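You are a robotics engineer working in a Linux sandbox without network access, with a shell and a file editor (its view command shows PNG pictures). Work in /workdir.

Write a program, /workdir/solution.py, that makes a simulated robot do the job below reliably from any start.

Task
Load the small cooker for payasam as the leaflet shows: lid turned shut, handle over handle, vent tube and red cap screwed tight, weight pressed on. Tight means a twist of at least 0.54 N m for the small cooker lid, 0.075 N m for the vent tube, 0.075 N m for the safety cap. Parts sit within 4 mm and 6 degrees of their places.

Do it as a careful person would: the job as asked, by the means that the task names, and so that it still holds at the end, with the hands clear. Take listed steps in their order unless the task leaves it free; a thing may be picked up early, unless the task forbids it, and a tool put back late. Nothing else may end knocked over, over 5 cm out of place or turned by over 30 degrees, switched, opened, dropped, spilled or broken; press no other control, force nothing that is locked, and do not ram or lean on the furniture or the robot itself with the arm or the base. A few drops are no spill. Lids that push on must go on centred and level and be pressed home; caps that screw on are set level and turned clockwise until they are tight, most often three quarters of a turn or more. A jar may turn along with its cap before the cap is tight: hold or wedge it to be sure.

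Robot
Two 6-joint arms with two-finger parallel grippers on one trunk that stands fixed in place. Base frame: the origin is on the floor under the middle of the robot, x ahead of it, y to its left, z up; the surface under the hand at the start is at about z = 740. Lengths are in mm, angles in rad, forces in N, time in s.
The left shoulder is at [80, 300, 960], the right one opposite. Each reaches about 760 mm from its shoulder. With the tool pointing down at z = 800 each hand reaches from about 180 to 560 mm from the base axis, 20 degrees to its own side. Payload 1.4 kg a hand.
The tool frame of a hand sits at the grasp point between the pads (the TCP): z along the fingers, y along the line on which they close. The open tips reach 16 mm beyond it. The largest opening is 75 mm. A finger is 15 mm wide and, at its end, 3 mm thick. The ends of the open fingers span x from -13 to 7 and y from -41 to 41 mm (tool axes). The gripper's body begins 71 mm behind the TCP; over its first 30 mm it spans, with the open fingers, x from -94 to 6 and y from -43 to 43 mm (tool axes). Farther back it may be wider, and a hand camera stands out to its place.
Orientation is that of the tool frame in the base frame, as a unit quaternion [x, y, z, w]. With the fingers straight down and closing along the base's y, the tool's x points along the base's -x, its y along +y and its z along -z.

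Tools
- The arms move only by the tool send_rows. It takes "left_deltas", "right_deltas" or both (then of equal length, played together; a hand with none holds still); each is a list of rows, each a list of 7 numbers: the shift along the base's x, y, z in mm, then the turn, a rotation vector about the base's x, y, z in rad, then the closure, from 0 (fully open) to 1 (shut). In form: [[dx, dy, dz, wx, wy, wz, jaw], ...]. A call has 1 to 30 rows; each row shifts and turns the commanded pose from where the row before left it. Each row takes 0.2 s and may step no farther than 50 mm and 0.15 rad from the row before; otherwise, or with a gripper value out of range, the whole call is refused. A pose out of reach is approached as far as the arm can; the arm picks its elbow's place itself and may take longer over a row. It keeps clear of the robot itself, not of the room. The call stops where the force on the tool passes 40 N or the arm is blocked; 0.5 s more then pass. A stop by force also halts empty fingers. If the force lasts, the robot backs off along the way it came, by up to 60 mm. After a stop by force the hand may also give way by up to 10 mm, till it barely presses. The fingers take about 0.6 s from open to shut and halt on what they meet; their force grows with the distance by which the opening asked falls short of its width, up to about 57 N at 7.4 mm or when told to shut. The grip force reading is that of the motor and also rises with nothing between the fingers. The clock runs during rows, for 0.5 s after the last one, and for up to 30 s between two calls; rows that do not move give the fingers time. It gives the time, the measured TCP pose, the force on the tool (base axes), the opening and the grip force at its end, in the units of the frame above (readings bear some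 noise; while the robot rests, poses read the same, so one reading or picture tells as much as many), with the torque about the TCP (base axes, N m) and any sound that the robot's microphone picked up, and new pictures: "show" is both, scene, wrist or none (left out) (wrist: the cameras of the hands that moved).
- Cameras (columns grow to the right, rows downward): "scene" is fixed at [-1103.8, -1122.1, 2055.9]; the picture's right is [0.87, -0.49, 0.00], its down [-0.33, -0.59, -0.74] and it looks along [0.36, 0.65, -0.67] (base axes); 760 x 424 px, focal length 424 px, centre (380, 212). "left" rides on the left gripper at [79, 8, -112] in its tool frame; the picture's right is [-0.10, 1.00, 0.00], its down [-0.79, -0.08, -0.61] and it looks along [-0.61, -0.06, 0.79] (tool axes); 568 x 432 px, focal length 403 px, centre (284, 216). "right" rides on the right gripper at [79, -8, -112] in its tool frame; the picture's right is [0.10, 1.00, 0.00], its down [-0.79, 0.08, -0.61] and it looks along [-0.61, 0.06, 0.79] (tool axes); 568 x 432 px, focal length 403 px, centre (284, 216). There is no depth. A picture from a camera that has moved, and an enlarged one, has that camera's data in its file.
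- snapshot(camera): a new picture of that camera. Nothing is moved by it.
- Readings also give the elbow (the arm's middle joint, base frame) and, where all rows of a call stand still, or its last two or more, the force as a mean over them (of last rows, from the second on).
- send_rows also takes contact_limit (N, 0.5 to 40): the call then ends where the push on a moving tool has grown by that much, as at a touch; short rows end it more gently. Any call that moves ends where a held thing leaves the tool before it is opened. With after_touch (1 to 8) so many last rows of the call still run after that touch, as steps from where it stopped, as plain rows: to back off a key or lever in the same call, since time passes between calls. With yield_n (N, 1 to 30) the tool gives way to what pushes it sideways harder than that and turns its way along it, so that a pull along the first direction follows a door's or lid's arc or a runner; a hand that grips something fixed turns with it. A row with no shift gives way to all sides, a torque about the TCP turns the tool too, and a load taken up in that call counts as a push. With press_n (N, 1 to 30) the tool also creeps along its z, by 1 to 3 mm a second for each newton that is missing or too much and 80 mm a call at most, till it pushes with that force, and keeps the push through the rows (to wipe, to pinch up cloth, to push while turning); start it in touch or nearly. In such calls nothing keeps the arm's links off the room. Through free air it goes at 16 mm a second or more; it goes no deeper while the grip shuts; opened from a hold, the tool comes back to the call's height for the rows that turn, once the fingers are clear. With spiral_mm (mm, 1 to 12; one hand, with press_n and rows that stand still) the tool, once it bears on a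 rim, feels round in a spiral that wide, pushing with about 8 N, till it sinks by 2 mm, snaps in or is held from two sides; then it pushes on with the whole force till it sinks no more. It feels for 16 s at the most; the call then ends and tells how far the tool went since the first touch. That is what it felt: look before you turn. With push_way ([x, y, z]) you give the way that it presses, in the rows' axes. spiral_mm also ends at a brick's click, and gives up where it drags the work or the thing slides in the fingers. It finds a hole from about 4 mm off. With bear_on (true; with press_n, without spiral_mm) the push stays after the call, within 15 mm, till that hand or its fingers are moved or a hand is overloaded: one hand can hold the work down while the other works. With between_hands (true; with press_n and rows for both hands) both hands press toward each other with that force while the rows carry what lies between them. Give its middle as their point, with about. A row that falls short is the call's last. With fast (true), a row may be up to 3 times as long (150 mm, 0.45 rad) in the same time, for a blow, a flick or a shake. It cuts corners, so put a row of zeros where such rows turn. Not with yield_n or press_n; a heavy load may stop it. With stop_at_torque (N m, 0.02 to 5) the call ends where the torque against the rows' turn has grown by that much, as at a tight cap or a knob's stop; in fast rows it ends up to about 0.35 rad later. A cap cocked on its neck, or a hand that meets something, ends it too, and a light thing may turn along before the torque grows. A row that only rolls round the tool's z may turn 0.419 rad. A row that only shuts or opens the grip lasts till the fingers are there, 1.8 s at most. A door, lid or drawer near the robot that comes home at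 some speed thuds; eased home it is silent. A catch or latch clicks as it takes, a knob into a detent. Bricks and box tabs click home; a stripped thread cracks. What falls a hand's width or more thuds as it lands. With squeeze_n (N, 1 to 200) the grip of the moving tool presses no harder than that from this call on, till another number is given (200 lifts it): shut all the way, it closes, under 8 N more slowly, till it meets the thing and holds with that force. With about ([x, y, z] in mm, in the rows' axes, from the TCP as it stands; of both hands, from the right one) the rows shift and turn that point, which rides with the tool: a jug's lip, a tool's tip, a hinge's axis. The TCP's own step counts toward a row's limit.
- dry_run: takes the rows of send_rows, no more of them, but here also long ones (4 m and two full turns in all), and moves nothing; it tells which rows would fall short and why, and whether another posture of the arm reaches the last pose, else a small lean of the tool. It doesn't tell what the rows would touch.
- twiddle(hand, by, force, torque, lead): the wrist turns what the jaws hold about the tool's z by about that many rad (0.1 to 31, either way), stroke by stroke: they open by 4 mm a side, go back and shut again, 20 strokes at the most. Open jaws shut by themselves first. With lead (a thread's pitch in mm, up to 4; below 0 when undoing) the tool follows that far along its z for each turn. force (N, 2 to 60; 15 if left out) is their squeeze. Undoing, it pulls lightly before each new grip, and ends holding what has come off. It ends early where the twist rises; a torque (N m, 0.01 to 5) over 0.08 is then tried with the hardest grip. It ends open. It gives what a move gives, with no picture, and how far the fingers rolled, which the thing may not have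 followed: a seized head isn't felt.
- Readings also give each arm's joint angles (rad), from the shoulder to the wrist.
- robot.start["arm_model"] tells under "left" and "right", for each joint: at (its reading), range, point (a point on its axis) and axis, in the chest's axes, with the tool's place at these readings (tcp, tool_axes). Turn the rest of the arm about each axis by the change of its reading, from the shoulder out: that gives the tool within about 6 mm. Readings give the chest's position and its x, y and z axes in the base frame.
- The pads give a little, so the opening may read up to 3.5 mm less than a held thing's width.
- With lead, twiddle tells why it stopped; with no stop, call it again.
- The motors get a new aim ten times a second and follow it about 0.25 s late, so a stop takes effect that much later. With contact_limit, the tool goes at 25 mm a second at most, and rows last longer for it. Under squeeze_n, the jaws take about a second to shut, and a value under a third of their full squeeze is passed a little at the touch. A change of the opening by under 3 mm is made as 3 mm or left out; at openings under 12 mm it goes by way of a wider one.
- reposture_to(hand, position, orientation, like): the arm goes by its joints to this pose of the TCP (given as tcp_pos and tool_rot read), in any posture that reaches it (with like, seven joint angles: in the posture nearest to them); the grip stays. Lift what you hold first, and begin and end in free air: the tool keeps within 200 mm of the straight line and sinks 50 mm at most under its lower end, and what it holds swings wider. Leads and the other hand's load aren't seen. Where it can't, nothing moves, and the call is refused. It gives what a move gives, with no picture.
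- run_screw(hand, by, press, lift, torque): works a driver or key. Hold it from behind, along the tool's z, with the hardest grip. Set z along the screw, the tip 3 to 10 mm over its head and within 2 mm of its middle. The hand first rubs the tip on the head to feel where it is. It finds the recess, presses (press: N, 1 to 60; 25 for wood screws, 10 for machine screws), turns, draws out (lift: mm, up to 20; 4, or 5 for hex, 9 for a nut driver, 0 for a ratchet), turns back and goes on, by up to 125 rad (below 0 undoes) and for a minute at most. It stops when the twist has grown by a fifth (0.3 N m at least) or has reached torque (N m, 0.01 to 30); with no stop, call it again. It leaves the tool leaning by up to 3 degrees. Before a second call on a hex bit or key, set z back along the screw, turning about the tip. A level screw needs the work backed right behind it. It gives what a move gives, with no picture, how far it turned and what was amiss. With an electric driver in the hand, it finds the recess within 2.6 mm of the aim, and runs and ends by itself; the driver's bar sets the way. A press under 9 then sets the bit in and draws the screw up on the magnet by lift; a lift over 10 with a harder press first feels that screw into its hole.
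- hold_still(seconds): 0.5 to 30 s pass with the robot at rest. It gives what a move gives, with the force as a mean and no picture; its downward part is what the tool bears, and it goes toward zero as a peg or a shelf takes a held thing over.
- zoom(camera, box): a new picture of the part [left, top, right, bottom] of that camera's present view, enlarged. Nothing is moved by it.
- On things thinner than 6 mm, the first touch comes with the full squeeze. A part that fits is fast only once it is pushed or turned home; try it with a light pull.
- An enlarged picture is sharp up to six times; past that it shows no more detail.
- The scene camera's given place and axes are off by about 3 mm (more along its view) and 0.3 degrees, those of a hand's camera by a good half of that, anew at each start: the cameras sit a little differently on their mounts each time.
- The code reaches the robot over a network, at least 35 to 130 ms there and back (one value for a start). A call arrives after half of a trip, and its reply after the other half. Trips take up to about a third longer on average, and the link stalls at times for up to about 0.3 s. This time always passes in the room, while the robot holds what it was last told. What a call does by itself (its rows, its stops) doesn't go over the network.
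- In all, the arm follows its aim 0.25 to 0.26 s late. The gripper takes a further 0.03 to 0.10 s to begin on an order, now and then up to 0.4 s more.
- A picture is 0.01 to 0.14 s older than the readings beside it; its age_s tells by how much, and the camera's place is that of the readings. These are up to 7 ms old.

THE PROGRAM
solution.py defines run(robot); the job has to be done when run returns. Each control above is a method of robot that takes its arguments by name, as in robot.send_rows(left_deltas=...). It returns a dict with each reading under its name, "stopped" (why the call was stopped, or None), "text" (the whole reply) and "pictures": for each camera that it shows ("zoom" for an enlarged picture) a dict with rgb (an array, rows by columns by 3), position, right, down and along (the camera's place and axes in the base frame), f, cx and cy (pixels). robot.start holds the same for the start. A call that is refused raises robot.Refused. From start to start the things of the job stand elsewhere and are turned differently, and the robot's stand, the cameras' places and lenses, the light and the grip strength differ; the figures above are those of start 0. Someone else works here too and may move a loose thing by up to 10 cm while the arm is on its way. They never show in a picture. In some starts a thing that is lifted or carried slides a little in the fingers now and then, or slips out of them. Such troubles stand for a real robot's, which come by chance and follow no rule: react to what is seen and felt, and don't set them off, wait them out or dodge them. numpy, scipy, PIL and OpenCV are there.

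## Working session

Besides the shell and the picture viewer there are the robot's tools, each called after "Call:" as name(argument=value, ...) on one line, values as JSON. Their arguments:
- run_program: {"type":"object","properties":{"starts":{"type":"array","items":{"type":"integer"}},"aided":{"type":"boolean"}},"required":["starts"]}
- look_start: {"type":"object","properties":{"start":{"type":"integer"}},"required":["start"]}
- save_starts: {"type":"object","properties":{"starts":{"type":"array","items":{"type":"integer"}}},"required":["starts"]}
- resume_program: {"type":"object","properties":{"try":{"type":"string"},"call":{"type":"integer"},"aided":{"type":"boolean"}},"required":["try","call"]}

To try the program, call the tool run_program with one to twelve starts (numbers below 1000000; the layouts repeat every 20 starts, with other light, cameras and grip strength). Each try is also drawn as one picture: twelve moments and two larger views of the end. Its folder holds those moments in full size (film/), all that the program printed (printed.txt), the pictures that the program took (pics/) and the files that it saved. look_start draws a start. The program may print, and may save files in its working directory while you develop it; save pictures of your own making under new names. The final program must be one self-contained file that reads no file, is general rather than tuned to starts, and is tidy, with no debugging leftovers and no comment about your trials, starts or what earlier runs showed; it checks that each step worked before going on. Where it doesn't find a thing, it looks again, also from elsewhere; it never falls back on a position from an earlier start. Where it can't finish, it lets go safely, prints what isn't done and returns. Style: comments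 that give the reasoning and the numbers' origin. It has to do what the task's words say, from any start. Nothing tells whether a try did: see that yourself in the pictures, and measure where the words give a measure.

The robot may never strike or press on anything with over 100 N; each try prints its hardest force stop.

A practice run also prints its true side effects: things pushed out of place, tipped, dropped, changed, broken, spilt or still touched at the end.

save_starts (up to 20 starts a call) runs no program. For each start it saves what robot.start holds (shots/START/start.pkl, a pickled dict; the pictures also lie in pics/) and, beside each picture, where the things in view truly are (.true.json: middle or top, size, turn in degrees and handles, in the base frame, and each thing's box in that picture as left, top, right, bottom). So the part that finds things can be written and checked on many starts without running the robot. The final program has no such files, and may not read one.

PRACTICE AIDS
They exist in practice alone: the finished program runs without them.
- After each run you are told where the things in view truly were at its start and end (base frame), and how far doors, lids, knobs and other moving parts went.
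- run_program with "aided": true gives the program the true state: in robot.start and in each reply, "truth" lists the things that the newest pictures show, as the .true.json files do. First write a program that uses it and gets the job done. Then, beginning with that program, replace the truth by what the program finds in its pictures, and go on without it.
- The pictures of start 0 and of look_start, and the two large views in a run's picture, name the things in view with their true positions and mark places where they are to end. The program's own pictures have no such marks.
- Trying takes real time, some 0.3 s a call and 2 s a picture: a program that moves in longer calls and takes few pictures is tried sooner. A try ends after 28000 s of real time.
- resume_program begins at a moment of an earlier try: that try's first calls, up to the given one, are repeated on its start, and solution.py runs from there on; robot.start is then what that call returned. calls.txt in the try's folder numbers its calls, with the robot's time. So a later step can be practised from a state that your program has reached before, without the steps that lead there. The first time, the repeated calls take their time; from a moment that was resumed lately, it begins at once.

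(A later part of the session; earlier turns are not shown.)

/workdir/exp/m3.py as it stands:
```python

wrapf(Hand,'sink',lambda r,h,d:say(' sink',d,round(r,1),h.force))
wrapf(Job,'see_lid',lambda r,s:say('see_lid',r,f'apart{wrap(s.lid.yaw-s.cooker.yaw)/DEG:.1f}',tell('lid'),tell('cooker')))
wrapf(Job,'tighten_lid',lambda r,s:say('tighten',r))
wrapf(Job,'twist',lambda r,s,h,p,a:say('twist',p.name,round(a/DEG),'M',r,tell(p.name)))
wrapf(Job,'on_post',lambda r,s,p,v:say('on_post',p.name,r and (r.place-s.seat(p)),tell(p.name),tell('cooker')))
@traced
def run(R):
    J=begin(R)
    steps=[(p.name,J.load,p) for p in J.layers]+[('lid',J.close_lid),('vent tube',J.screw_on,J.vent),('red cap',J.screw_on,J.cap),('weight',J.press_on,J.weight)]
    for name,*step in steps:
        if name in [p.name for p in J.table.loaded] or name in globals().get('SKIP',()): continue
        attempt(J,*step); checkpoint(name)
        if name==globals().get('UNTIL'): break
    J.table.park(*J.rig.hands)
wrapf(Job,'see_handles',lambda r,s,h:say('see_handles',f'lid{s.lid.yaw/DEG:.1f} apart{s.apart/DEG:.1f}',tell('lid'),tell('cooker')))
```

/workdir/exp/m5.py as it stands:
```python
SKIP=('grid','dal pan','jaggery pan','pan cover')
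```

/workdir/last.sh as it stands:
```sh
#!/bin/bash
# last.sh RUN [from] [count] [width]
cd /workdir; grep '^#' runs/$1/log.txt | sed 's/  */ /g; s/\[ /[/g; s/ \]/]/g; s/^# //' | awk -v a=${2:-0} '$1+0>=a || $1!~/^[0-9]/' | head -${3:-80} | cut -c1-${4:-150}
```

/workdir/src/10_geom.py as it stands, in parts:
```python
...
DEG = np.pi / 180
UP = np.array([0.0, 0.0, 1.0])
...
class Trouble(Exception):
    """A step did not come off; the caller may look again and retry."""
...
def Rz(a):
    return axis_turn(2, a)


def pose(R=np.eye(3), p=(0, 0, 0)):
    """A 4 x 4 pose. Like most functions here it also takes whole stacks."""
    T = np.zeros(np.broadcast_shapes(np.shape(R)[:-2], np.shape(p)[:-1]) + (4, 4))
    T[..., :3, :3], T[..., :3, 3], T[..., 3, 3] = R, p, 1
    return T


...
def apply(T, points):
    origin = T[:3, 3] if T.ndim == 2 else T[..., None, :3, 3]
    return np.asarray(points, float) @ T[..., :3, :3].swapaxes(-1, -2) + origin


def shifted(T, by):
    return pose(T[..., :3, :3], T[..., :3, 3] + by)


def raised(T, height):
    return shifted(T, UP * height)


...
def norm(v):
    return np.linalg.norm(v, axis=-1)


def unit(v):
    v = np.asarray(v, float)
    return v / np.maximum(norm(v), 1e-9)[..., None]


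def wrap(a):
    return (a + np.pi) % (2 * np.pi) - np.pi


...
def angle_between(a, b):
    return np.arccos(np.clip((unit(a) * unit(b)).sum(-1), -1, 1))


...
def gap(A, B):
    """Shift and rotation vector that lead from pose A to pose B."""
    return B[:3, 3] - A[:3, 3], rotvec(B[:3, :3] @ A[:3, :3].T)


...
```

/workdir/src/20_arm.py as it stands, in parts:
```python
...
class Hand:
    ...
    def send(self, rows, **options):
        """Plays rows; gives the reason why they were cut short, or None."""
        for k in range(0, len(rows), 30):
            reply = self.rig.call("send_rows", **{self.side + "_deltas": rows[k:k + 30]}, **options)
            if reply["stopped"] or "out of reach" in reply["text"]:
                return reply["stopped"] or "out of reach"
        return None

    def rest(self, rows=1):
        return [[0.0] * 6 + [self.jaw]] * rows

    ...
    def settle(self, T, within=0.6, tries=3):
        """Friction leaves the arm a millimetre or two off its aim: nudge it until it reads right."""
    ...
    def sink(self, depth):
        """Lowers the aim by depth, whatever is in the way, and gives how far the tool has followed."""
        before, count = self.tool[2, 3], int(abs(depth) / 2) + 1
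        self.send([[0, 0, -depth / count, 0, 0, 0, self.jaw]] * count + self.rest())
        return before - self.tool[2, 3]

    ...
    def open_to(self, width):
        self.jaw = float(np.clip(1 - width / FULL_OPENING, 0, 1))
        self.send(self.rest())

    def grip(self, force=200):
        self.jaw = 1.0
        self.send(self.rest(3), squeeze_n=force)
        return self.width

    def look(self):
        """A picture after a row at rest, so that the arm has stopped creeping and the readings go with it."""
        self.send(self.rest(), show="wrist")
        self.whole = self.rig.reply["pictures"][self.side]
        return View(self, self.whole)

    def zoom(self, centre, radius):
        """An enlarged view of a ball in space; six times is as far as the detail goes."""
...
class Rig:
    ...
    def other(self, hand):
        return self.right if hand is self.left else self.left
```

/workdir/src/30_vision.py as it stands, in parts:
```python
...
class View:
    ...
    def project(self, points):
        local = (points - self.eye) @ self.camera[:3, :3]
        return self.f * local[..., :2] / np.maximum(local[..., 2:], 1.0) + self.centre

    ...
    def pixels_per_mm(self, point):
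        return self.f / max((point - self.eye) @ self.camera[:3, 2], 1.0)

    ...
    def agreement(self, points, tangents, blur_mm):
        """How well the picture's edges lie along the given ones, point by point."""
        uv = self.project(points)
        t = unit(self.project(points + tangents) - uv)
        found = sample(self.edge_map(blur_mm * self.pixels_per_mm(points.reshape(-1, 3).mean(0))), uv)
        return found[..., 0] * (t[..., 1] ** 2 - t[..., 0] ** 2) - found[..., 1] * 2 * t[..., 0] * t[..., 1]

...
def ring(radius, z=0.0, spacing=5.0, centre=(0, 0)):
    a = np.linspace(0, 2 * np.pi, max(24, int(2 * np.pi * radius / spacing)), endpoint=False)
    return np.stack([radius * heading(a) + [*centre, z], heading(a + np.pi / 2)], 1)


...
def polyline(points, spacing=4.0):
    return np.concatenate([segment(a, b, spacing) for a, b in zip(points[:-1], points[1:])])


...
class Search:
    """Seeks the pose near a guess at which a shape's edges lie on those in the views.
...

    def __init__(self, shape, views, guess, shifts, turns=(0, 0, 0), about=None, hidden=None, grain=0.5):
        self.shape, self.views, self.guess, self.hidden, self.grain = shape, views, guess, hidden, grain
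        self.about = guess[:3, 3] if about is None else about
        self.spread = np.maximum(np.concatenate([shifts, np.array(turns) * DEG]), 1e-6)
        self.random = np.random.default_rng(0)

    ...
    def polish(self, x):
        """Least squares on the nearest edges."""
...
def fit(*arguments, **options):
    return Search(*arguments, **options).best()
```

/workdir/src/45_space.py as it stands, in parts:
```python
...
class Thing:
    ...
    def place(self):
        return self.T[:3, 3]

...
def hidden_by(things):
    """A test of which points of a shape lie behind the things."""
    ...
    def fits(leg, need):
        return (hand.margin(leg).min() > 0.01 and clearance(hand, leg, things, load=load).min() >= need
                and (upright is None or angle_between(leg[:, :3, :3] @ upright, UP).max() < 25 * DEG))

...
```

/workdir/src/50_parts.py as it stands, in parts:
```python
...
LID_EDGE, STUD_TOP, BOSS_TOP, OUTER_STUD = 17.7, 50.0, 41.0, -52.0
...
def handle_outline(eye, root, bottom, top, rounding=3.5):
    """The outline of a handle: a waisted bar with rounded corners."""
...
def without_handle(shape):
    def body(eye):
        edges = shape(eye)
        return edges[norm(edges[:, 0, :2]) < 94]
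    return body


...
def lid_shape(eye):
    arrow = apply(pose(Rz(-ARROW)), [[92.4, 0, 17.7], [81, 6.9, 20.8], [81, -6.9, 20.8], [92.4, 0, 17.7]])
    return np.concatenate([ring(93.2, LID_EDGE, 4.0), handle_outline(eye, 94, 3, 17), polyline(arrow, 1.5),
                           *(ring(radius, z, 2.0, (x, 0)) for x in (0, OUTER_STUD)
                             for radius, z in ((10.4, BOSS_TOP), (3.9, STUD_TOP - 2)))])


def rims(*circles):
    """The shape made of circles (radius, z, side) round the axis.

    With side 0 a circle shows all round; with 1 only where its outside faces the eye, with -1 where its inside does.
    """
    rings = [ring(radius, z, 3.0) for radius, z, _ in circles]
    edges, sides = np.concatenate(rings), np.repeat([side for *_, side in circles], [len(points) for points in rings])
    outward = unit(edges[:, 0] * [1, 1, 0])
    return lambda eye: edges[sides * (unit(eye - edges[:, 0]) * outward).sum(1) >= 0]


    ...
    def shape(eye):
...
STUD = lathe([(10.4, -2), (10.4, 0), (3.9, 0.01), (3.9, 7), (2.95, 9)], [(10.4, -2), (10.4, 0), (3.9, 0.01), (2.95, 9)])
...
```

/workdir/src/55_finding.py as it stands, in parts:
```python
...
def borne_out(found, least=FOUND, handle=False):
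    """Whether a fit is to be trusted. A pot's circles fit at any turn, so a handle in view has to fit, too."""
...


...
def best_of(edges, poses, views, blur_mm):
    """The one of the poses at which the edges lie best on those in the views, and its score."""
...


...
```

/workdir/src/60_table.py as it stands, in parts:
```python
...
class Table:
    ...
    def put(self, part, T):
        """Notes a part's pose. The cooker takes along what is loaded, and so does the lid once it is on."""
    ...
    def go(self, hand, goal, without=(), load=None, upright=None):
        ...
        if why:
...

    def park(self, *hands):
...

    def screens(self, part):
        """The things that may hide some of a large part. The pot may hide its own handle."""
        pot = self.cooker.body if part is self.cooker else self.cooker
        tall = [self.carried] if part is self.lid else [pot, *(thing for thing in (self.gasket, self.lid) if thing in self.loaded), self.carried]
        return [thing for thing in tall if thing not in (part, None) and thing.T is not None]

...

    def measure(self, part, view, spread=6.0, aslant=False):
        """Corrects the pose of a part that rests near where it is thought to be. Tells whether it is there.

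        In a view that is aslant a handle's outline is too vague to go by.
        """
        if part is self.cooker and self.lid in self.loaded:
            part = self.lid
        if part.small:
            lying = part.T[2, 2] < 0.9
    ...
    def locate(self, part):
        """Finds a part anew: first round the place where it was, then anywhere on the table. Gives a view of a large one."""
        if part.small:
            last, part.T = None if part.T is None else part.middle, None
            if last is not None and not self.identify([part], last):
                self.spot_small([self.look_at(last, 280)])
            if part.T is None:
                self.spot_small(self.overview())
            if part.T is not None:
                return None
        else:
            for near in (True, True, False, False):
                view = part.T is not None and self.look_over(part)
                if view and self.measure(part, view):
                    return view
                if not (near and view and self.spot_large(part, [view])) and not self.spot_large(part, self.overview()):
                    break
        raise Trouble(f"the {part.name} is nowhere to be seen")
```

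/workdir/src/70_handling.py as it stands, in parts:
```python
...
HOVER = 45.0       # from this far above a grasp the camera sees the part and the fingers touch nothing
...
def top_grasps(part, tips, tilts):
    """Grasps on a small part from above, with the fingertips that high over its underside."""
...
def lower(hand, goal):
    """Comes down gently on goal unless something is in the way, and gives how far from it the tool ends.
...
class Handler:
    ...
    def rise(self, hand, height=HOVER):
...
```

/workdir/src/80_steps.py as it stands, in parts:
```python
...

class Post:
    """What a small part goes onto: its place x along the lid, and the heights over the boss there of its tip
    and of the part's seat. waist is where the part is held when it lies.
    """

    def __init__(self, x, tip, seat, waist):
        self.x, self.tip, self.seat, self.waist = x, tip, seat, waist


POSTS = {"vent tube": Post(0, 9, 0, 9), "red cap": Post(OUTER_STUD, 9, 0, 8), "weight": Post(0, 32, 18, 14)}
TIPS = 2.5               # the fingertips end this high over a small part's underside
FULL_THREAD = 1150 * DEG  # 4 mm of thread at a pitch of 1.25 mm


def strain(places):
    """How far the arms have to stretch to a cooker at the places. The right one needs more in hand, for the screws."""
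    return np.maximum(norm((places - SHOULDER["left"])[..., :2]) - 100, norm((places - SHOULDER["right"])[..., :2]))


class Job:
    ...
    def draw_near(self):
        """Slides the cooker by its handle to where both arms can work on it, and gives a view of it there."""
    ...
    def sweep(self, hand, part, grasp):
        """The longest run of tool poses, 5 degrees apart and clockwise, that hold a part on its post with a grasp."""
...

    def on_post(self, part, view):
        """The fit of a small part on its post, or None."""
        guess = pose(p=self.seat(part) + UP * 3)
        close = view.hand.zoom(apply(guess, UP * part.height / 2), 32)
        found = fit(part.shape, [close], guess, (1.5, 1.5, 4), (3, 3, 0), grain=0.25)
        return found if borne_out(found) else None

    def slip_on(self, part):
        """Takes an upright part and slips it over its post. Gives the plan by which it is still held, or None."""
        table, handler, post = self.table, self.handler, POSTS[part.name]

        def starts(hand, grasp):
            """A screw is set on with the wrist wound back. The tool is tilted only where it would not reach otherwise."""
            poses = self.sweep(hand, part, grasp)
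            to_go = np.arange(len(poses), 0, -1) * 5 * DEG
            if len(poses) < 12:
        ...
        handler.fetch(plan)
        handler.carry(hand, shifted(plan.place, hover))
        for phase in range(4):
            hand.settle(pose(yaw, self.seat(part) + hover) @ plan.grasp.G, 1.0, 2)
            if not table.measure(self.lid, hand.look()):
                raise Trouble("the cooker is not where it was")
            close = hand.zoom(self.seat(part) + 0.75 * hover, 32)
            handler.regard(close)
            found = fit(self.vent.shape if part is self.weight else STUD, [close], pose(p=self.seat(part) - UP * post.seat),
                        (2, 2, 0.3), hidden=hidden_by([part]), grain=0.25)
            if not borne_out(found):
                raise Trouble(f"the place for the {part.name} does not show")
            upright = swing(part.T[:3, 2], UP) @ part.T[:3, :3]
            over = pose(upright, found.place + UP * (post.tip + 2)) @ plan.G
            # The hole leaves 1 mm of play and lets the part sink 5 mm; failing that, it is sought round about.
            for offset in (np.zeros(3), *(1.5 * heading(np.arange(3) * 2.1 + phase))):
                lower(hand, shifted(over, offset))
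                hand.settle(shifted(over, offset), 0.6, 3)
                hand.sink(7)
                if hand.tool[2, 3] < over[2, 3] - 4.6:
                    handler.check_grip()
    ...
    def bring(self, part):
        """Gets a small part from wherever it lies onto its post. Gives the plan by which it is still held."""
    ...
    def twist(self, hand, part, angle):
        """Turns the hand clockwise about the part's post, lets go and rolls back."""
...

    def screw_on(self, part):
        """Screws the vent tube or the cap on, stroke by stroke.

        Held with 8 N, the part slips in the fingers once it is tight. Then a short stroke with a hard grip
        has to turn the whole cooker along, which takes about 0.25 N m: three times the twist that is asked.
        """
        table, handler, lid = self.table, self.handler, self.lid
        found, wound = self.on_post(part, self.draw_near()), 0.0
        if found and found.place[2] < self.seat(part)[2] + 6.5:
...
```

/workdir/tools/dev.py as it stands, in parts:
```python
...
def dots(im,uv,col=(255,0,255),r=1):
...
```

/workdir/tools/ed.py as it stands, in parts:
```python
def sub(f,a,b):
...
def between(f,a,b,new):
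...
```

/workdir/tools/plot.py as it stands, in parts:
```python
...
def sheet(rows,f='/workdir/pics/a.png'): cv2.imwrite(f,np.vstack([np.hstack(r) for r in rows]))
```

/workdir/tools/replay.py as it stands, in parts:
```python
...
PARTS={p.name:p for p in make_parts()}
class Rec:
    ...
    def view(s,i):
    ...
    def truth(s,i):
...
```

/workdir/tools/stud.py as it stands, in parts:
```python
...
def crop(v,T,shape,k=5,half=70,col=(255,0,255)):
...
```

```bash
cd /workdir && sed -n '100,104p;203,208p' runs/036_start0/calls.txt | cut -c1-110; sed -n '/^10[2-5] /p' runs/036_start0/log.txt | cut -c1-120
```

```text
100 220.4 s send_rows
101 221.2 s send_rows
102 222.0 s send_rows
103 222.8 s send_rows
104 223.6 s send_rows
203 410.3 s send_rows
204 412.1 s send_rows
205 412.8 s send_rows
206 414.2 s send_rows
207 420.8 s send_rows
208 424.7 s send_rows
102 t410.3 send_rows right {'right_deltas': 5} p[256.7, -66.6, 865.0] F[0.4, -0.2, -0.4] M[-0.01, 0.01, 0.02] w74.3 g0.0
103 t412.1 send_rows right {'right_deltas': 6} p[257.2, -67.3, 915.7] F[-0.2, -0.6, -1.1] M[0.03, -0.04, 0.01] w74.3 g0.
104 t412.8 send_rows right {'right_deltas': 1, 'show': 'wrist'} p[257.2, -67.2, 915.8] F[0.0, -0.5, -1.0] M[0.0, 0.0, 0.
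105 t414.2 send_rows right {'right_deltas': 1} p[257.3, -67.2, 915.9] F[0.0, 0.4, -0.6] M[0.01, -0.01, -0.03] w74.3 g0.0
```

Call:
resume_program(try="036_start0", call=205, aided=true)

```text
start 0: the program ran to its end; ended at 1097 s after 301 calls; force stops 0; side effects: none; picture: runs/037_start0/film.png
truly, at the start (base frame, mm): small cooker middle [395.0, -180.0, 801.0], turned 180.0 degrees; cooker grid middle [454.0, 11.0, 753.0], turned 84.0 degrees; dal pan middle [310.0, -365.0, 762.0], turned 90.0 degrees; jaggery pan middle [460.0, -365.0, 762.0], turned 90.0 degrees; pan cover middle [295.0, 29.0, 757.0], turned 84.0 degrees; rubber gasket middle [439.0, -609.0, 749.0], turned -110.0 degrees; small cooker lid middle [397.0, 215.0, 769.0], turned -96.0 degrees; vent tube middle [561.0, -339.0, 750.0], turned 65.0 degrees; safety cap middle [418.0, -455.0, 751.0], turned -110.0 degrees; whistle weight middle [222.0, -461.0, 752.0], turned 89.0 degrees; green tray middle [390.0, 159.0, 746.0], turned -96.0 degrees; green tray middle [385.0, -505.0, 746.0], turned -90.0 degrees; cooker leaflet middle [702.0, -187.0, 873.0], turned -93.0 degrees
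truly, at the end (base frame, mm): small cooker middle [335.0, -96.0, 801.0], turned 102.0 degrees; cooker grid middle [454.0, 11.0, 753.0], turned 84.0 degrees; dal pan middle [310.0, -365.0, 762.0], turned 90.0 degrees; jaggery pan middle [460.0, -365.0, 762.0], turned 90.0 degrees; pan cover middle [295.0, 29.0, 757.0], turned 84.0 degrees; small cooker lid middle [336.0, -91.0, 877.0], turned 100.0 degrees; vent tube middle [344.0, -138.0, 909.0], turned 129.0 degrees; safety cap middle [418.0, -455.0, 751.0], turned -110.0 degrees; whistle weight middle [222.0, -461.0, 752.0], turned 89.0 degrees; green tray middle [385.0, -505.0, 746.0], turned -90.0 degrees; green tray middle [390.0, 159.0, 746.0], turned -96.0 degrees
Trouble: the cooker is not where it was.
Trouble: the cooker is not where it was.
Trouble: the cooker is not where it was.
Trouble: the cooker is not where it was.
Trouble: the fingers don't get round the vent tube.
Trouble: the cooker is nowhere to be seen.
CRASH Trouble('the cooker is nowhere to be seen')
```

```bash
cd /workdir && ./last.sh 037_start0 30 200 150 | head -64
```

```text
30 grip 18.9 [-3.2 -1. 0.2]
37 lower 3.3 [1.4 0.4 2.4]
44 small vent tube s0.80 n194 tilt1 err [3.11 -2.44 3.69]
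44 plan vent tube right 2.37 pick[289. -591. 763.] z[0. 0. -1.] place[344. -148. 912.] z[0. 0. -1.] w20
48 fit measure vent tube r s0.56 n134 d[0.96 -0.7 2.19] tilt0.0 err[4.14 -3.34 2.19]
52 fit measure vent tube r s0.60 n146 d[-0.47 0.24 2.09] tilt0.0 err[3.67 -3.1 2.09]
55 lower 1.2 [-1.9 1.8 0.7]
56 grip 19.1 [0.4 0.1 -0.1]
61 fit measure lid r s0.59 n108 d[1.23 0.29 0.74] tilt0.0 err[1.76 -2.32 0.74]
62 fit regard vent tube r s0.47 n77 d[0.18 0.28 2.17] tilt1.0 err[2.06 -2.12 1.34]
62 fit regard vent tube r s0.41 n67 d[-0.33 0.88 0.88] tilt1.6 err[1.39 -1.47 0.05]
62 fit slip_on shape r s0.54 n78 d[-0.16 0.3 0.14] tilt0.0 
66 lower 0.9 [-0.6 0.5 0.]
70 sink 7 6.3 [0.4 -0.6 0.5]
71 sink 2 0.8 [0.9 1. 6.5]
74 twist vent tube 200 M 0.02 TRUE[-0.65 0.29 172.] y-29 t0
75 sink -2 -1.7 [-0.7 0.2 -0.5]
76 fit measure lid r s0.55 n113 d[0.05 0.44 0.72] tilt0.0 err[1.81 -1.87 0.72]
77 fit on_post vent tube r s0.69 n169 d[-0.07 -0.53 1.43] tilt0.8 err[2.39 -2.08 1.43]
77 on_post vent tube [-0.07 -0.53 4.43] TRUE[-0.65 0.29 172.] y-29 t0 TRUE[342.65 -145.29 740.] y142 t0
80 grip 19.5 [1.2 0.6 1.4]
83 twist vent tube 200 M -0.01 TRUE[0.35 -0.71 171.] y135 t0
84 fit measure lid r s0.43 n89 d[0.41 -0.34 1.07] tilt0.0 err[2.22 -2.21 1.07]
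85 fit on_post vent tube r s0.68 n167 d[0.23 -0.21 0.93] tilt0.6 err[2.09 -2.18 1.93]
85 on_post vent tube [0.23 -0.21 3.93] TRUE[0.35 -0.71 171.] y135 t0 TRUE[342.65 -144.29 740.] y142 t0
89 grip 19.3 [1.1 1.4 1.5]
92 twist vent tube 200 M 0.07 TRUE[0.35 -0.71 171.] y-65 t0
93 fit measure lid r s0.51 n104 d[0.11 0.65 0.84] tilt0.0 err[2.34 -1.56 0.84]
94 fit on_post vent tube r s0.69 n168 d[0.13 -0.48 0.34] tilt0.6 err[2.1 -1.79 1.34]
94 on_post vent tube [0.13 -0.48 3.34] TRUE[0.35 -0.71 171.] y-65 t0 TRUE[342.65 -144.29 740.] y142 t0
96 grip 19.5 [-0.7 -0.2 -0.2]
99 twist vent tube 200 M 0.05 TRUE[0.35 -0.71 170.] y98 t0
100 fit measure lid r s0.51 n105 d[0.53 -0.04 0.94] tilt0.0 err[2.87 -1.6 0.94]
101 fit on_post vent tube r s0.71 n172 d[0.22 -0.38 -0.21] tilt0.3 err[2.82 -1.76 1.79]
101 on_post vent tube [0.22 -0.38 2.79] TRUE[0.35 -0.71 170.] y98 t0 TRUE[342.65 -144.29 740.] y142 t0
103 grip 19.3 [0.6 0.6 1.]
106 twist vent tube 200 M 0.06 TRUE[0.35 0.29 169.] y-100 t0
107 fit measure lid r s0.48 n98 d[-0.22 0.16 0.98] tilt0.0 err[2.65 -1.44 0.98]
108 fit on_post vent tube r s0.69 n168 d[0.27 -0.45 -0.9] tilt0.3 err[2.62 -2.68 2.1]
108 on_post vent tube [0.27 -0.45 2.1] TRUE[0.35 0.29 169.] y-100 t0 TRUE[342.65 -144.29 740.] y142 t0
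110 grip 19.5 [-1.5 -1. -0.2]
113 twist vent tube 200 M 0.06 TRUE[0.35 0.29 169.] y-176 t0
114 fit measure lid r s0.54 n109 d[0.73 -0.23 1.29] tilt0.0 err[2.84 -2.31 1.29]
115 fit on_post vent tube r s0.69 n168 d[0.18 -0.4 -0.96] tilt0.2 err[3.27 -2.89 2.04]
115 on_post vent tube [0.18 -0.4 2.04] TRUE[0.35 0.29 169.] y-176 t0 TRUE[342.65 -144.29 740.] y142 t0
117 grip 18.7 [-1.4 -1.5 1.]
120 twist vent tube 30 M 0.12 TRUE[0.13 0.18 169.] y157 t0
121 fit measure lid r s0.32 n62 d[-0.49 2.45 0.57] tilt0.0 err[1.11 -2.24 0.57]
121 TROUBLE the cooker is not where it was
126 fit measure lid r s0.66 n176 d[-0.82 1.31 0.86] tilt0.0 err[0.77 -3.39 0.86]
127 fit on_post vent tube r s0.60 n151 d[-0.46 0.38 -0.81] tilt0.4 err[0.96 -2.8 2.19]
127 on_post vent tube [-0.46 0.38 2.19] TRUE[0.13 0.18 169.] y157 t0 TRUE[343.87 -142.18 740.] y129 t0
131 fit measure lid r s0.52 n105 d[1.15 1. -0.37] tilt0.0 err[1.92 -2.39 -0.37]
135 lower 0.6 [-0.2 0.8 0.5]
136 fit measure lid r s0.44 n88 d[0.22 -0.12 0.26] tilt0.0 err[2.14 -2.5 0.26]
137 fit on_post vent tube r s0.68 n165 d[0.13 -0.25 -2.02] tilt0.3 err[2.75 -2.53 0.98]
137 on_post vent tube [0.13 -0.25 0.98] TRUE[0.13 0.18 169.] y157 t0 TRUE[343.87 -142.18 740.] y129 t0
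141 grip 19.3 [-0.2 -2.2 -0.2]
144 twist vent tube 200 M 0.07 TRUE[0.13 0.18 169.] y157 t0
145 fit measure lid r s0.39 n78 d[-0.16 0.59 0.44] tilt0.0 err[1.98 -1.92 0.44]
145 TROUBLE the cooker is not where it was
150 fit measure lid r s0.63 n168 d[-1.08 -0.59 -0.14] tilt0.0 err[1.06 -3.09 -0.14]
151 fit on_post vent tube r s0.62 n155 d[-0.73 0.23 -0.69] tilt0.3 err[0.96 -2.69 2.31]
151 on_post vent tube [-0.73 0.23 2.31] TRUE[0.13 0.18 169.] y157 t0 TRUE[343.87 -142.18 740.] y129 t0
```

```bash
cd /workdir && cat > /tmp/t8.py <<'EOF'
import sys; sys.path.insert(0,'/workdir/tools')
from stud import *
r=Rec('037_start0'); ims=[]
for i in (77,94,101,115,127,137):
    v=r.view(i); f=[f for f in r.fits(i) if f[1]=='vent tube'][0]; k=v.pixels_per_mm(f[2][:3,3])
    ims.append(cv2.resize(crop(v,f[2],lambda e:PARTS['vent tube'].shape(e)[::3],2,int(16*k)),(340,340)))
sheet(ims,3,'a',1,flip=False)
EOF
python3 /tmp/t8.py
```

```text
(no output)
```

View /workdir/pics/a.png

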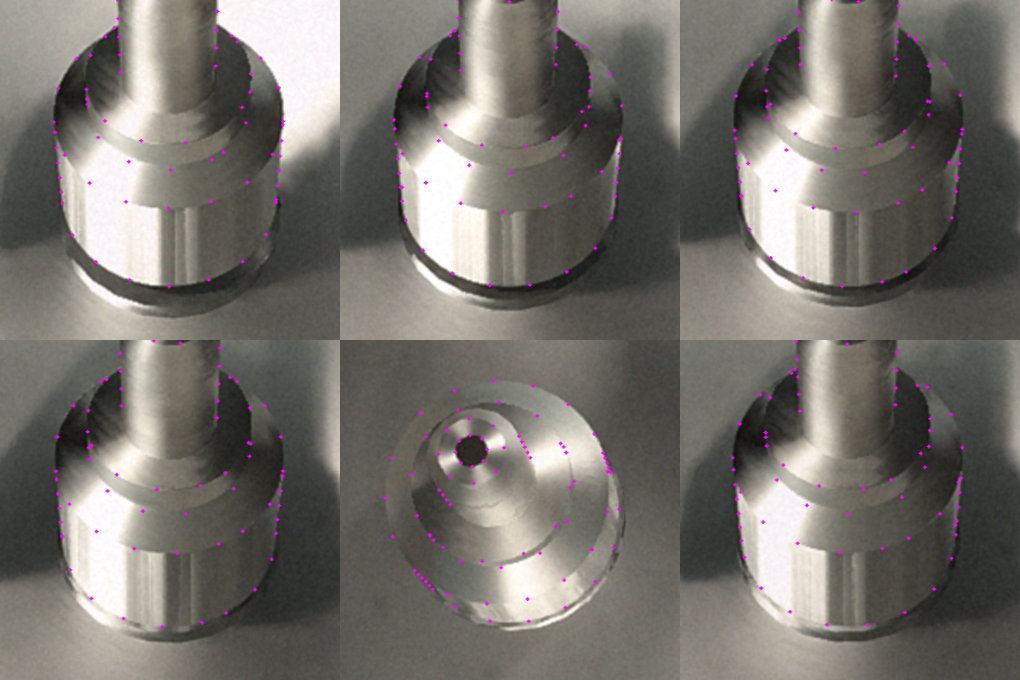

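```bash
cd /workdir && cat > /tmp/t9.py <<'EOF'
import sys; sys.path.insert(0,'/workdir/tools')
from stud import *
r=Rec('037_start0')
def gap_of(v,T,blur):
    e=np.concatenate([ring(10.4,z,1.0) for z in (0,-2)]); eye=apply(inv(T),v.eye)
    e=e[e[:,0,:2]@unit(eye[:2])>4]
    g=np.arange(0,10,.25); P=raised(T,-g[:,None])
    s=v.agreement(apply(P,e[:,0]),e[:,1]@P[:,:3,:3].swapaxes(1,2),blur).mean(1)
    return g[s.argmax()],s
for f in r.extra['fits']:
    if f[1]=='vent tube' and f[0]>70 and f[5]>.3:
        v=r.view(f[0]); T=f[2]; g,s=gap_of(v,T,.1); bare=fit(STUD,[v],raised(f[3],-3),(2,2,2),grain=.25).support
        print(f[0],f's{f[5]:.2f} bare{bare:.2f} ang{angle_between(v.eye-T[:3,3],UP)/DEG:.0f} true',r.truth(f[0])['vent tube']['centre'][2]-909,'gap',g,gap_of(v,T,.2)[0],(s[:20:2]*100).astype(int))
r=Rec('036_start0')
for f in r.extra['fits']:
    if f[1]=='vent tube' and f[0] in (109,180,214):
        v=r.view(f[0]); print(f[0],f's{f[5]:.2f}',fit(STUD,[v],raised(f[3],-3),(2,2,2),grain=.25).support)
EOF
python3 /tmp/t9.py | head -24
```

```text
77 s0.69 bare0.26 ang32 true 3.0 gap 3.25 3.25 [12 21 26 16 13 21 45 36 11  4]
85 s0.68 bare0.32 ang31 true 2.0 gap 2.5 2.5 [29 29 11 12 37 52 23  7 12 25]
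94 s0.69 bare0.32 ang31 true 2.0 gap 1.75 1.75 [26 12 18 47 45 16  7 19 22  9]
101 s0.71 bare0.36 ang31 true 1.0 gap 1.0 1.0 [ 9 21 49 33  8  4 21 18  3  0]
108 s0.69 bare0.28 ang31 true 0.0 gap 0.5 0.5 [23 44 23  7 14 24 14  4  1  0]
115 s0.69 bare0.26 ang31 true 0.0 gap 0.25 0.25 [30 30 10  4 20 20  5  1  0  0]
127 s0.60 bare0.25 ang11 true 0.0 gap 0.0 0.0 [40 38 37 36 35 32 28 24 18 11]
137 s0.68 bare0.26 ang31 true 0.0 gap 0.25 0.25 [33 37 12  4 20 23  7  1  0  0]
151 s0.62 bare0.21 ang11 true 0.0 gap 0.25 0.25 [44 43 39 37 36 32 28 23 17 10]
161 s0.67 bare0.26 ang31 true 0.0 gap 0.25 0.25 [35 40 14  6 21 24  8  2  0  0]
170 s0.65 bare0.24 ang32 true 0.0 gap 0.25 0.25 [38 35  8  4 21 20  4  0  0  0]
184 s0.42 bare0.26 ang11 true 0.0 gap 0.0 0.0 [1 0 0 0 0 0 0 0 0 0]
194 s0.66 bare0.23 ang31 true 0.0 gap 0.25 0.25 [33 35 14  7 21 21  7  2  0  0]
203 s0.67 bare0.29 ang31 true 0.0 gap 0.25 0.25 [34 33  8  4 21 21  4  1  0  0]
210 s0.66 bare0.26 ang31 true 0.0 gap 0.25 0.25 [34 38 12  5 21 24  8  3  1  0]
217 s0.66 bare0.28 ang31 true 0.0 gap 0.25 0.25 [39 34  9  9 24 22  7  3  0  0]
226 s0.67 bare0.26 ang31 true 0.0 gap 0.25 0.25 [31 32  9  6 22 22  7  2  0  0]
232 s0.64 bare0.24 ang31 true 0.0 gap 0.25 0.25 [39 35  9  8 24 22  6  2  0  0]
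240 s0.60 bare0.27 ang32 true 0.0 gap 0.25 0.25 [27 28  9  4 18 19  4  1  0  0]
254 s0.45 bare0.21 ang10 true 0.0 gap 0.0 0.0 [24 20 15 10  5  2  1  0  0  0]
109 s0.31 0.5958904109589042
180 s0.38 0.5374149659863946
214 s0.29 0.541095890410959
```

```bash
cd /workdir && ./last.sh 037_start0 226 200 140 | grep -vE "on_post vent tube \[" | head -34
```

```text
226 fit on_post vent tube r s0.67 n163 d[0.78 -0.15 -1.9] tilt0.2 err[2.76 -2.15 1.1]
227 grip 19.3 [-0.3 -1. -0.2]
230 twist vent tube 200 M -0.01 TRUE[-0.45 -0.29 169.] y157 t0
231 fit measure lid r s0.44 n88 d[0.98 -0.39 -0.09] tilt0.0 err[2.42 -1.61 -0.09]
232 fit on_post vent tube r s0.64 n156 d[0.09 -0.31 -2.03] tilt0.2 err[3.02 -2.69 0.97]
235 grip 19.3 [-1.6 -0.6 0.]
238 twist vent tube 200 M -0.01 TRUE[-0.45 -0.29 169.] y157 t0
239 fit measure lid r s0.45 n88 d[-0.29 0.92 0.54] tilt0.0 err[2.13 -0.69 0.54]
240 fit on_post vent tube r s0.60 n147 d[0.21 -0.07 -2.22] tilt0.6 err[2.73 -1.51 0.78]
244 grip 18.7 [-0.2 -1.7 2.1]
247 twist vent tube 30 M 0.21 TRUE[0.12 -0.23 169.] y129 t0
248 fit measure lid r s0.31 n62 d[-0.91 2.57 0.12] tilt0.0 err[2.44 -1.67 0.12]
248 TROUBLE the cooker is not where it was
253 fit measure lid r s0.41 n108 d[-2.99 2.41 -0.67] tilt0.0 err[0.36 -1.83 -0.67]
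254 fit on_post vent tube r s0.45 n113 d[-0.89 0.51 -1.28] tilt2.6 err[0.38 -2.01 1.71]
258 fit measure lid r s0.35 n70 d[1.91 -0.08 0.09] tilt0.0 err[2.27 -1.92 0.09]
258 TROUBLE the fingers don't get round the vent tube
262 fit measure lid r s0.36 n95 d[0.07 -0.8 -0.43] tilt0.0 err[0.44 -2.63 -0.43]
262 large cooker None
301 large cooker None
301 TROUBLE the cooker is nowhere to be seen
CRASH Traceback (most recent call last):
File "solution.py", line 2351, in run
try: main(R)
~~~~^^^
File "solution.py", line 2370, in run
attempt(J,*step); checkpoint(name)
~~~~~~~^^^^^^^^^
File "solution.py", line 2236, in attempt
return step(*arguments)
File "solution.py", line 2174, in screw_on
found, wound = self.on_post(part, self.draw_near()), 0.0
~~~~~~~~~~~~~~^^
File "solution.py", line 1821, in draw_near
```

```bash
cd /workdir && cat > tools/hits.py <<'EOF'
# hits.py RUN name cols scale calls... : refit (polish) and draw hits green, misses magenta
import sys; sys.path.insert(0,'/workdir/tools')
from replay import *
r=Rec(sys.argv[1]); ims=[]; nm=sys.argv[2]
for i in map(int,sys.argv[5:]):
    v=r.view(i); f=max((f for f in r.fits(i) if f[1]==nm),key=lambda f:f[5]); k=2
    F=Search(PARTS[nm].shape,[v],f[2],(1,1,1),(.3,.3,1),grain=.25 if PARTS[nm].small else .5).polish(np.zeros(6)); print(i,round(f[5],2),round(F.support,2),F.count)
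    im=cv2.resize(u8(v),None,fx=k,fy=k,interpolation=cv2.INTER_CUBIC); uv=(v.project(F.points)+.5)*k-.5
    dots(im,uv[F.hits],(0,200,0),1.6); dots(im,uv[~F.hits],(255,0,255),1.6)
    ims.append(np.ascontiguousarray(im[:680][::-1,::-1]))
sheet(ims,int(sys.argv[3]),'a',float(sys.argv[4])/2,flip=False)
EOF
python3 tools/hits.py 037_start0 lid 2 1.1 84 126 145 239
```

```text
84 0.43 0.45 94
126 0.66 0.65 173
145 0.39 0.44 87
239 0.45 0.44 86
```

View /workdir/pics/a.png

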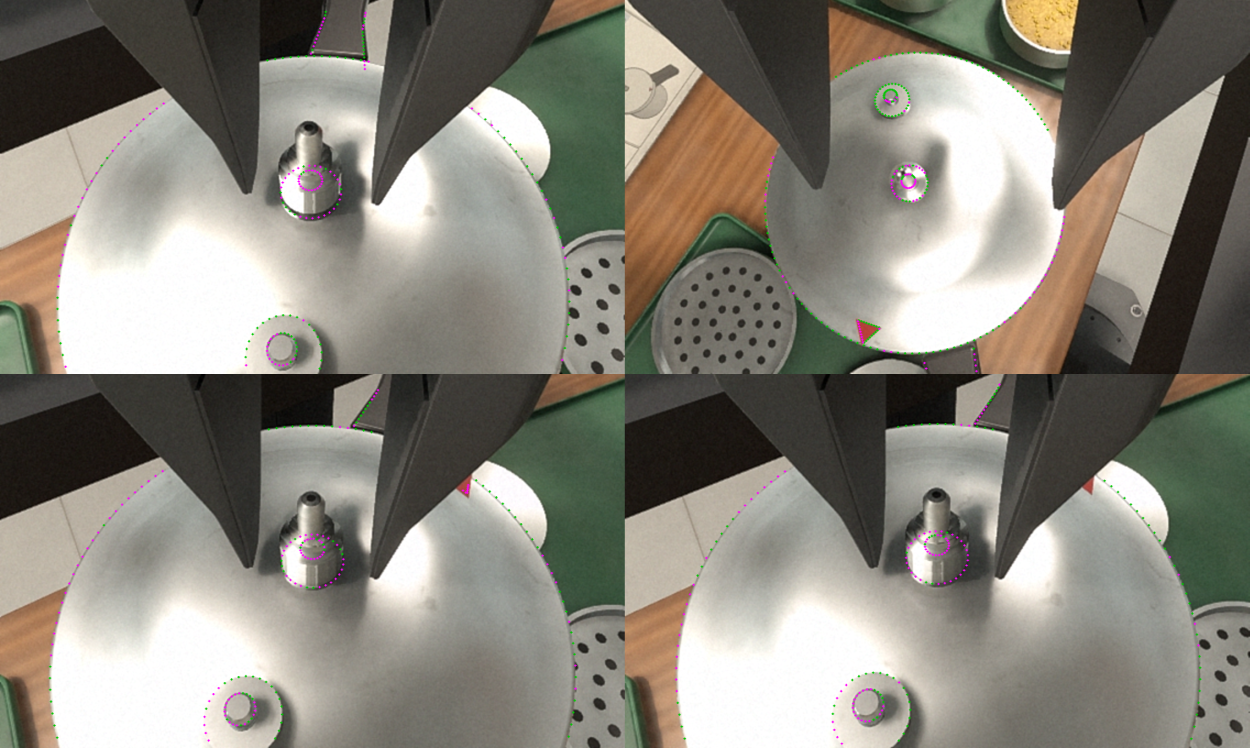

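```bash
cd /workdir && cat > /tmp/e4.py <<'EOF'
import sys; sys.path.insert(0,'/workdir/tools')
from ed import *
between('src/50_parts.py','''    return np.concatenate([ring(93.2, LID_EDGE''','def rims(','''    return np.concatenate([ring(93.2, LID_EDGE, 4.0), handle_outline(eye, 94, 3, 17), polyline(arrow, 1.5),
                           *(ring(10.4, BOSS_TOP, 2.0, (x, 0)) for x in (0, OUTER_STUD))])


''')
sub('src/60_table.py','''tall = [self.carried] if part is self.lid else [pot,''','''tall = [self.carried, *self.parts[7:]] if part is self.lid else [pot,''')
between('src/60_table.py','''    def measure(self, part, view, spread=6.0''','''        if not borne_out(found):
            return False
        # The part's height''','''    def fit_level(self, part, view, spread, aslant):
        """The best fit of a large part that stands level. In a view that is aslant a handle is too vague to go by."""
        hidden, turns, fits = hidden_by(self.screens(part)), part.handled and not aslant, []
        for shape in [part.shape, self.covered_shape] if part is self.cooker else [part.shape]:
            shape = shape if turns else without_handle(shape)
            found = fit(shape, [view], part.T, (spread, spread, 3), (0, 0, 3 * turns), part.middle, hidden)
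            fits.append(found)
            if turns:  # its circles fit at any turn, so the turn is sought on its own
                T, _ = best_of(shape(apply(inv(found.T), view.eye)), found.T @ pose(Rz(np.arange(-45, 46) * DEG)), [view], 1.0)
                if norm(gap(T, found.T)[1]) > 1.5 * DEG:
                    fits.append(fit(shape, [view], T, (1.5, 1.5, 2), (0, 0, 1), None, hidden))
        return max(fits, key=lambda found: found.support)

    def measure(self, part, view, spread=6.0, aslant=False):
        """Corrects the pose of a part that rests near where it is thought to be. Tells whether it is there."""
        part = self.outermost(part)
        if part.small:
            lying = part.T[2, 2] < 0.9
            view = view.hand.zoom(part.middle, 22 + 1.5 * spread)
            found = fit(part.shape, [view], part.T, (spread, spread, 2), (2 * lying, 2 * lying, 6 * lying), part.middle, grain=0.25)
        else:
            found = self.fit_level(part, view, spread, aslant)
            if part is not self.cooker and part not in self.loaded:
                # What has been dropped may rest askew on a tray's rim.
                askew = fit(part.shape, [view], part.T, (spread, spread, 5), (5, 5, 3 * part.handled), part.middle,
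                            hidden_by(self.screens(part)))
                if borne_out(askew) and (askew.support > found.support + 0.15 or part.T[2, 2] < np.cos(2 * DEG)):
                    part.T = askew.T
                    return True
''')
sub('src/60_table.py','''    def screens(self, part):''','''    def outermost(self, part):
        """Once the lid is on, the cooker is told by it."""
        return self.lid if part is self.cooker and self.lid in self.loaded else part

    def screens(self, part):''')
sub('src/60_table.py','''        else:
            for near in (True, True, False, False):''','''        else:
            part = self.outermost(part)
            for near in (True, True, False, False):''')
between('src/80_steps.py','    def on_post(self, part, view):','    def slip_on(self, part):','''    def post_shape(self, part):
        """The shape of what a part goes onto, with its origin on the boss."""
        return self.vent.shape if part is self.weight else STUD

    def on_post(self, part, view):
        """How far over its seat a small part sits on its post, or None if it is not there. Notes its place.

        That height is read off the edges that show beneath the part, which takes a view from aslant.
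        """
        post, seat = POSTS[part.name], self.seat(part)
        close = view.hand.zoom(seat + UP * (part.height - post.seat) / 2, 36)
        found = fit(part.shape, [close], pose(p=seat + UP * 2), (2.5, 2.5, 3), (3, 3, 0), grain=0.25)
        bare = fit(self.post_shape(part), [close], pose(p=seat - UP * post.seat), (2.5, 2.5, 2), hidden=None, grain=0.25)
        if not borne_out(found) or found.support < bare.support:
            return None
        self.table.put(self.lid, shifted(self.lid.T, (found.place - seat) * [0.7, 0.7, 0]))
        part.T = pose(p=self.seat(part))
        edges = np.concatenate([ring(radius, z - post.seat, 1.0) for radius, z in post.beneath])
        edges = edges[edges[:, 0, :2] @ unit((close.eye - seat)[:2]) > 4]
        seated, _ = best_of(edges, raised(found.T, -np.arange(0, 9, 0.25)[:, None]), [close], 0.1)
        return found.place[2] - seated[2, 3]

''')
sub('src/80_steps.py','hidden=None, grain','grain')
sub('src/80_steps.py','fit(self.vent.shape if part is self.weight else STUD, [close]','fit(self.post_shape(part), [close]')
between('src/80_steps.py','class Post:','TIPS = 2.5','''class Post:
    """What a small part goes onto: its place x along the lid, and the heights over the boss there of its tip
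    and of the part's seat. beneath are the edges (radius, height) that still show under the part.
    waist is where the part is held when it lies.
    """

    def __init__(self, x, tip, seat, beneath, waist):
        self.x, self.tip, self.seat, self.beneath, self.waist = x, tip, seat, beneath, waist


BOSS = [(10.4, 0), (10.4, -2)]
POSTS = {"vent tube": Post(0, 9, 0, BOSS, 9), "red cap": Post(OUTER_STUD, 9, 0, BOSS, 8),
         "weight": Post(0, 32, 18, [(10, 13), (10, 0), (10.4, -2)], 14)}
''')
sub('src/80_steps.py','''FULL_THREAD = 1150 * DEG  # 4 mm of thread at a pitch of 1.25 mm\n''','')
between('src/80_steps.py','    def screw_on(self, part):',None,'''    def reach_round(self, part):
        """Puts the open fingers round a part that is on its post. Gives the hand and its grasp."""
        table = self.table
        options = [(hand, grasp) for hand in self.rig.hands for grasp in top_grasps(part, TIPS, (0, 10, 20, 30))]
        hand, grasp = max(options, key=lambda option: len(self.sweep(option[0], part, option[1])) - 30 * option[1].cost)
        if len(self.sweep(hand, part, grasp)) < 12:
            raise Trouble(f"no hand can reach the {part.name}")
        table.park(self.rig.other(hand))
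        hand.open_to(2 * part.radius + 18)
        table.go(hand, raised(self.sweep(hand, part, grasp)[0], HOVER))
        if not table.measure(self.lid, hand.look()) or lower(hand, raised(self.sweep(hand, part, grasp)[0], 3)) > 4:
            raise Trouble(f"the fingers don't get round the {part.name}")
        return hand, grasp

    def start_thread(self, part):
        """Brings a part to its stud and gives it a first stroke, pressing lightly. Gives the hand and its grasp."""
        plan = self.bring(part)
        hand, way = plan.hand, self.sweep(plan.hand, part, plan.grasp)
        self.handler.held = self.table.carried = None
        part.T = pose(p=self.seat(part))
        hand.sink(2)
        self.twist(hand, part, stroke(way[np.abs(way - hand.tool)[:, :3, :3].sum((1, 2)).argmin():]))
        hand.sink(-2)
        return hand, plan.grasp

    def wind(self, part, hand, grasp):
        """Screws a part down till it sinks no more, and ends with a short stroke in a hard grip.

        A stroke takes it down by 0.7 mm. Held with 8 N, it slips in the fingers once it is on its seat.
        """
        before = np.inf
        for count in range(16):
            height = self.on_post(part, hand.look())
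            if height is None:
                raise Trouble(f"the {part.name} is no longer on its stud")
            down, before = before - 0.4 < height < 1.5, height
            way = raised(self.sweep(hand, part, grasp), min(height, 4))
            hand.settle(way[0], 0.8, 3)
            if abs(hand.grip(200 if down else 8 if count < 8 else 12) - 2 * part.radius) > 4:
                raise Trouble(f"the fingers did not close on the {part.name} as they should")
            if height > 3.5:  # the thread has not caught yet
                hand.sink(2)
            self.twist(hand, part, 40 * DEG if down else stroke(way))
            if down:
                return self.handler.rise(hand, 60)
        raise Trouble(f"the {part.name} does not screw down")

    def screw_on(self, part):
        """Screws the vent tube or the cap on.

        It is tight when it has turned the whole cooker along: that takes 0.25 N m or more, three times what is asked.
        """
        for _ in range(4):
            there = self.on_post(part, self.draw_near()) is not None
            yaw = self.lid.yaw
            self.wind(part, *(self.reach_round(part) if there else self.start_thread(part)))
            if self.on_post(part, self.table.locate(self.lid)) is not None and wrap(yaw - self.lid.yaw) > 6 * DEG:
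                self.table.loaded.append(part)
                return
        raise Trouble(f"the {part.name} does not get tight")

    def press_on(self, part):
        """Presses the weight onto the vent tube. Such a fit takes up to 25 N."""
        for _ in range(3):
            there = self.on_post(part, self.draw_near()) is not None
            hand = self.reach_round(part)[0] if there else self.bring(part).hand
            self.handler.held = self.table.carried = None
            part.T = pose(p=self.seat(part))
            hand.grip()
            hand.send(hand.rest(15), press_n=30, push_way=[0, 0, -1])
            hand.sink(-4)
            hand.open_to(2 * part.radius + 18)
            height = self.on_post(part, hand.look())
            self.handler.rise(hand, 60)
            if height is not None and height < 1.5:
                self.table.loaded.append(part)
                return
        raise Trouble("the weight does not go home")
''')
sub('src/80_steps.py','def strain(places):','''def stroke(way):
    """The angle of a stroke along poses 5 degrees apart; the wrist rolls by little more than 200 degrees."""
    return np.clip(5 * len(way) - 5, 5, 200) * DEG


def strain(places):''')
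sub('exp/m3.py',"r and (r.place-s.seat(p)),","r,")
EOF
python3 /tmp/e4.py; ./mk.sh exp/state.py exp/m5.py exp/m3.py
```

```text
(no output)
```

Call:
resume_program(try="036_start0", call=205, aided=true)

```text
start 0: the program ran to its end; ended at 1300 s after 444 calls; force stops 0; side effects: none; picture: runs/038_start0/film.png
truly, at the start (base frame, mm): small cooker middle [395.0, -180.0, 801.0], turned 180.0 degrees; cooker grid middle [454.0, 11.0, 753.0], turned 84.0 degrees; dal pan middle [310.0, -365.0, 762.0], turned 90.0 degrees; jaggery pan middle [460.0, -365.0, 762.0], turned 90.0 degrees; pan cover middle [295.0, 29.0, 757.0], turned 84.0 degrees; rubber gasket middle [439.0, -609.0, 749.0], turned -110.0 degrees; small cooker lid middle [397.0, 215.0, 769.0], turned -96.0 degrees; vent tube middle [561.0, -339.0, 750.0], turned 65.0 degrees; safety cap middle [418.0, -455.0, 751.0], turned -110.0 degrees; whistle weight middle [222.0, -461.0, 752.0], turned 89.0 degrees; green tray middle [390.0, 159.0, 746.0], turned -96.0 degrees; green tray middle [385.0, -505.0, 746.0], turned -90.0 degrees; cooker leaflet middle [702.0, -187.0, 873.0], turned -93.0 degrees
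truly, at the end (base frame, mm): small cooker middle [355.0, -90.0, 801.0], turned 102.0 degrees; cooker grid middle [454.0, 11.0, 753.0], turned 84.0 degrees; dal pan middle [311.0, -363.0, 762.0], turned 90.0 degrees; jaggery pan middle [460.0, -364.0, 762.0], turned 89.0 degrees; pan cover middle [295.0, 29.0, 757.0], turned 84.0 degrees; small cooker lid middle [356.0, -85.0, 877.0], turned 101.0 degrees; vent tube middle [365.0, -132.0, 909.0], turned -84.0 degrees; safety cap middle [374.0, -183.0, 901.0], turned -6.0 degrees; whistle weight middle [365.0, -132.0, 929.0], turned -27.0 degrees; green tray middle [383.0, -504.0, 746.0], turned -91.0 degrees; green tray middle [390.0, 159.0, 746.0], turned -96.0 degrees
Trouble: the fingers met something beside the vent tube.
Trouble: the fingers met something beside the vent tube.
Trouble: the fingers met something beside the vent tube.
```

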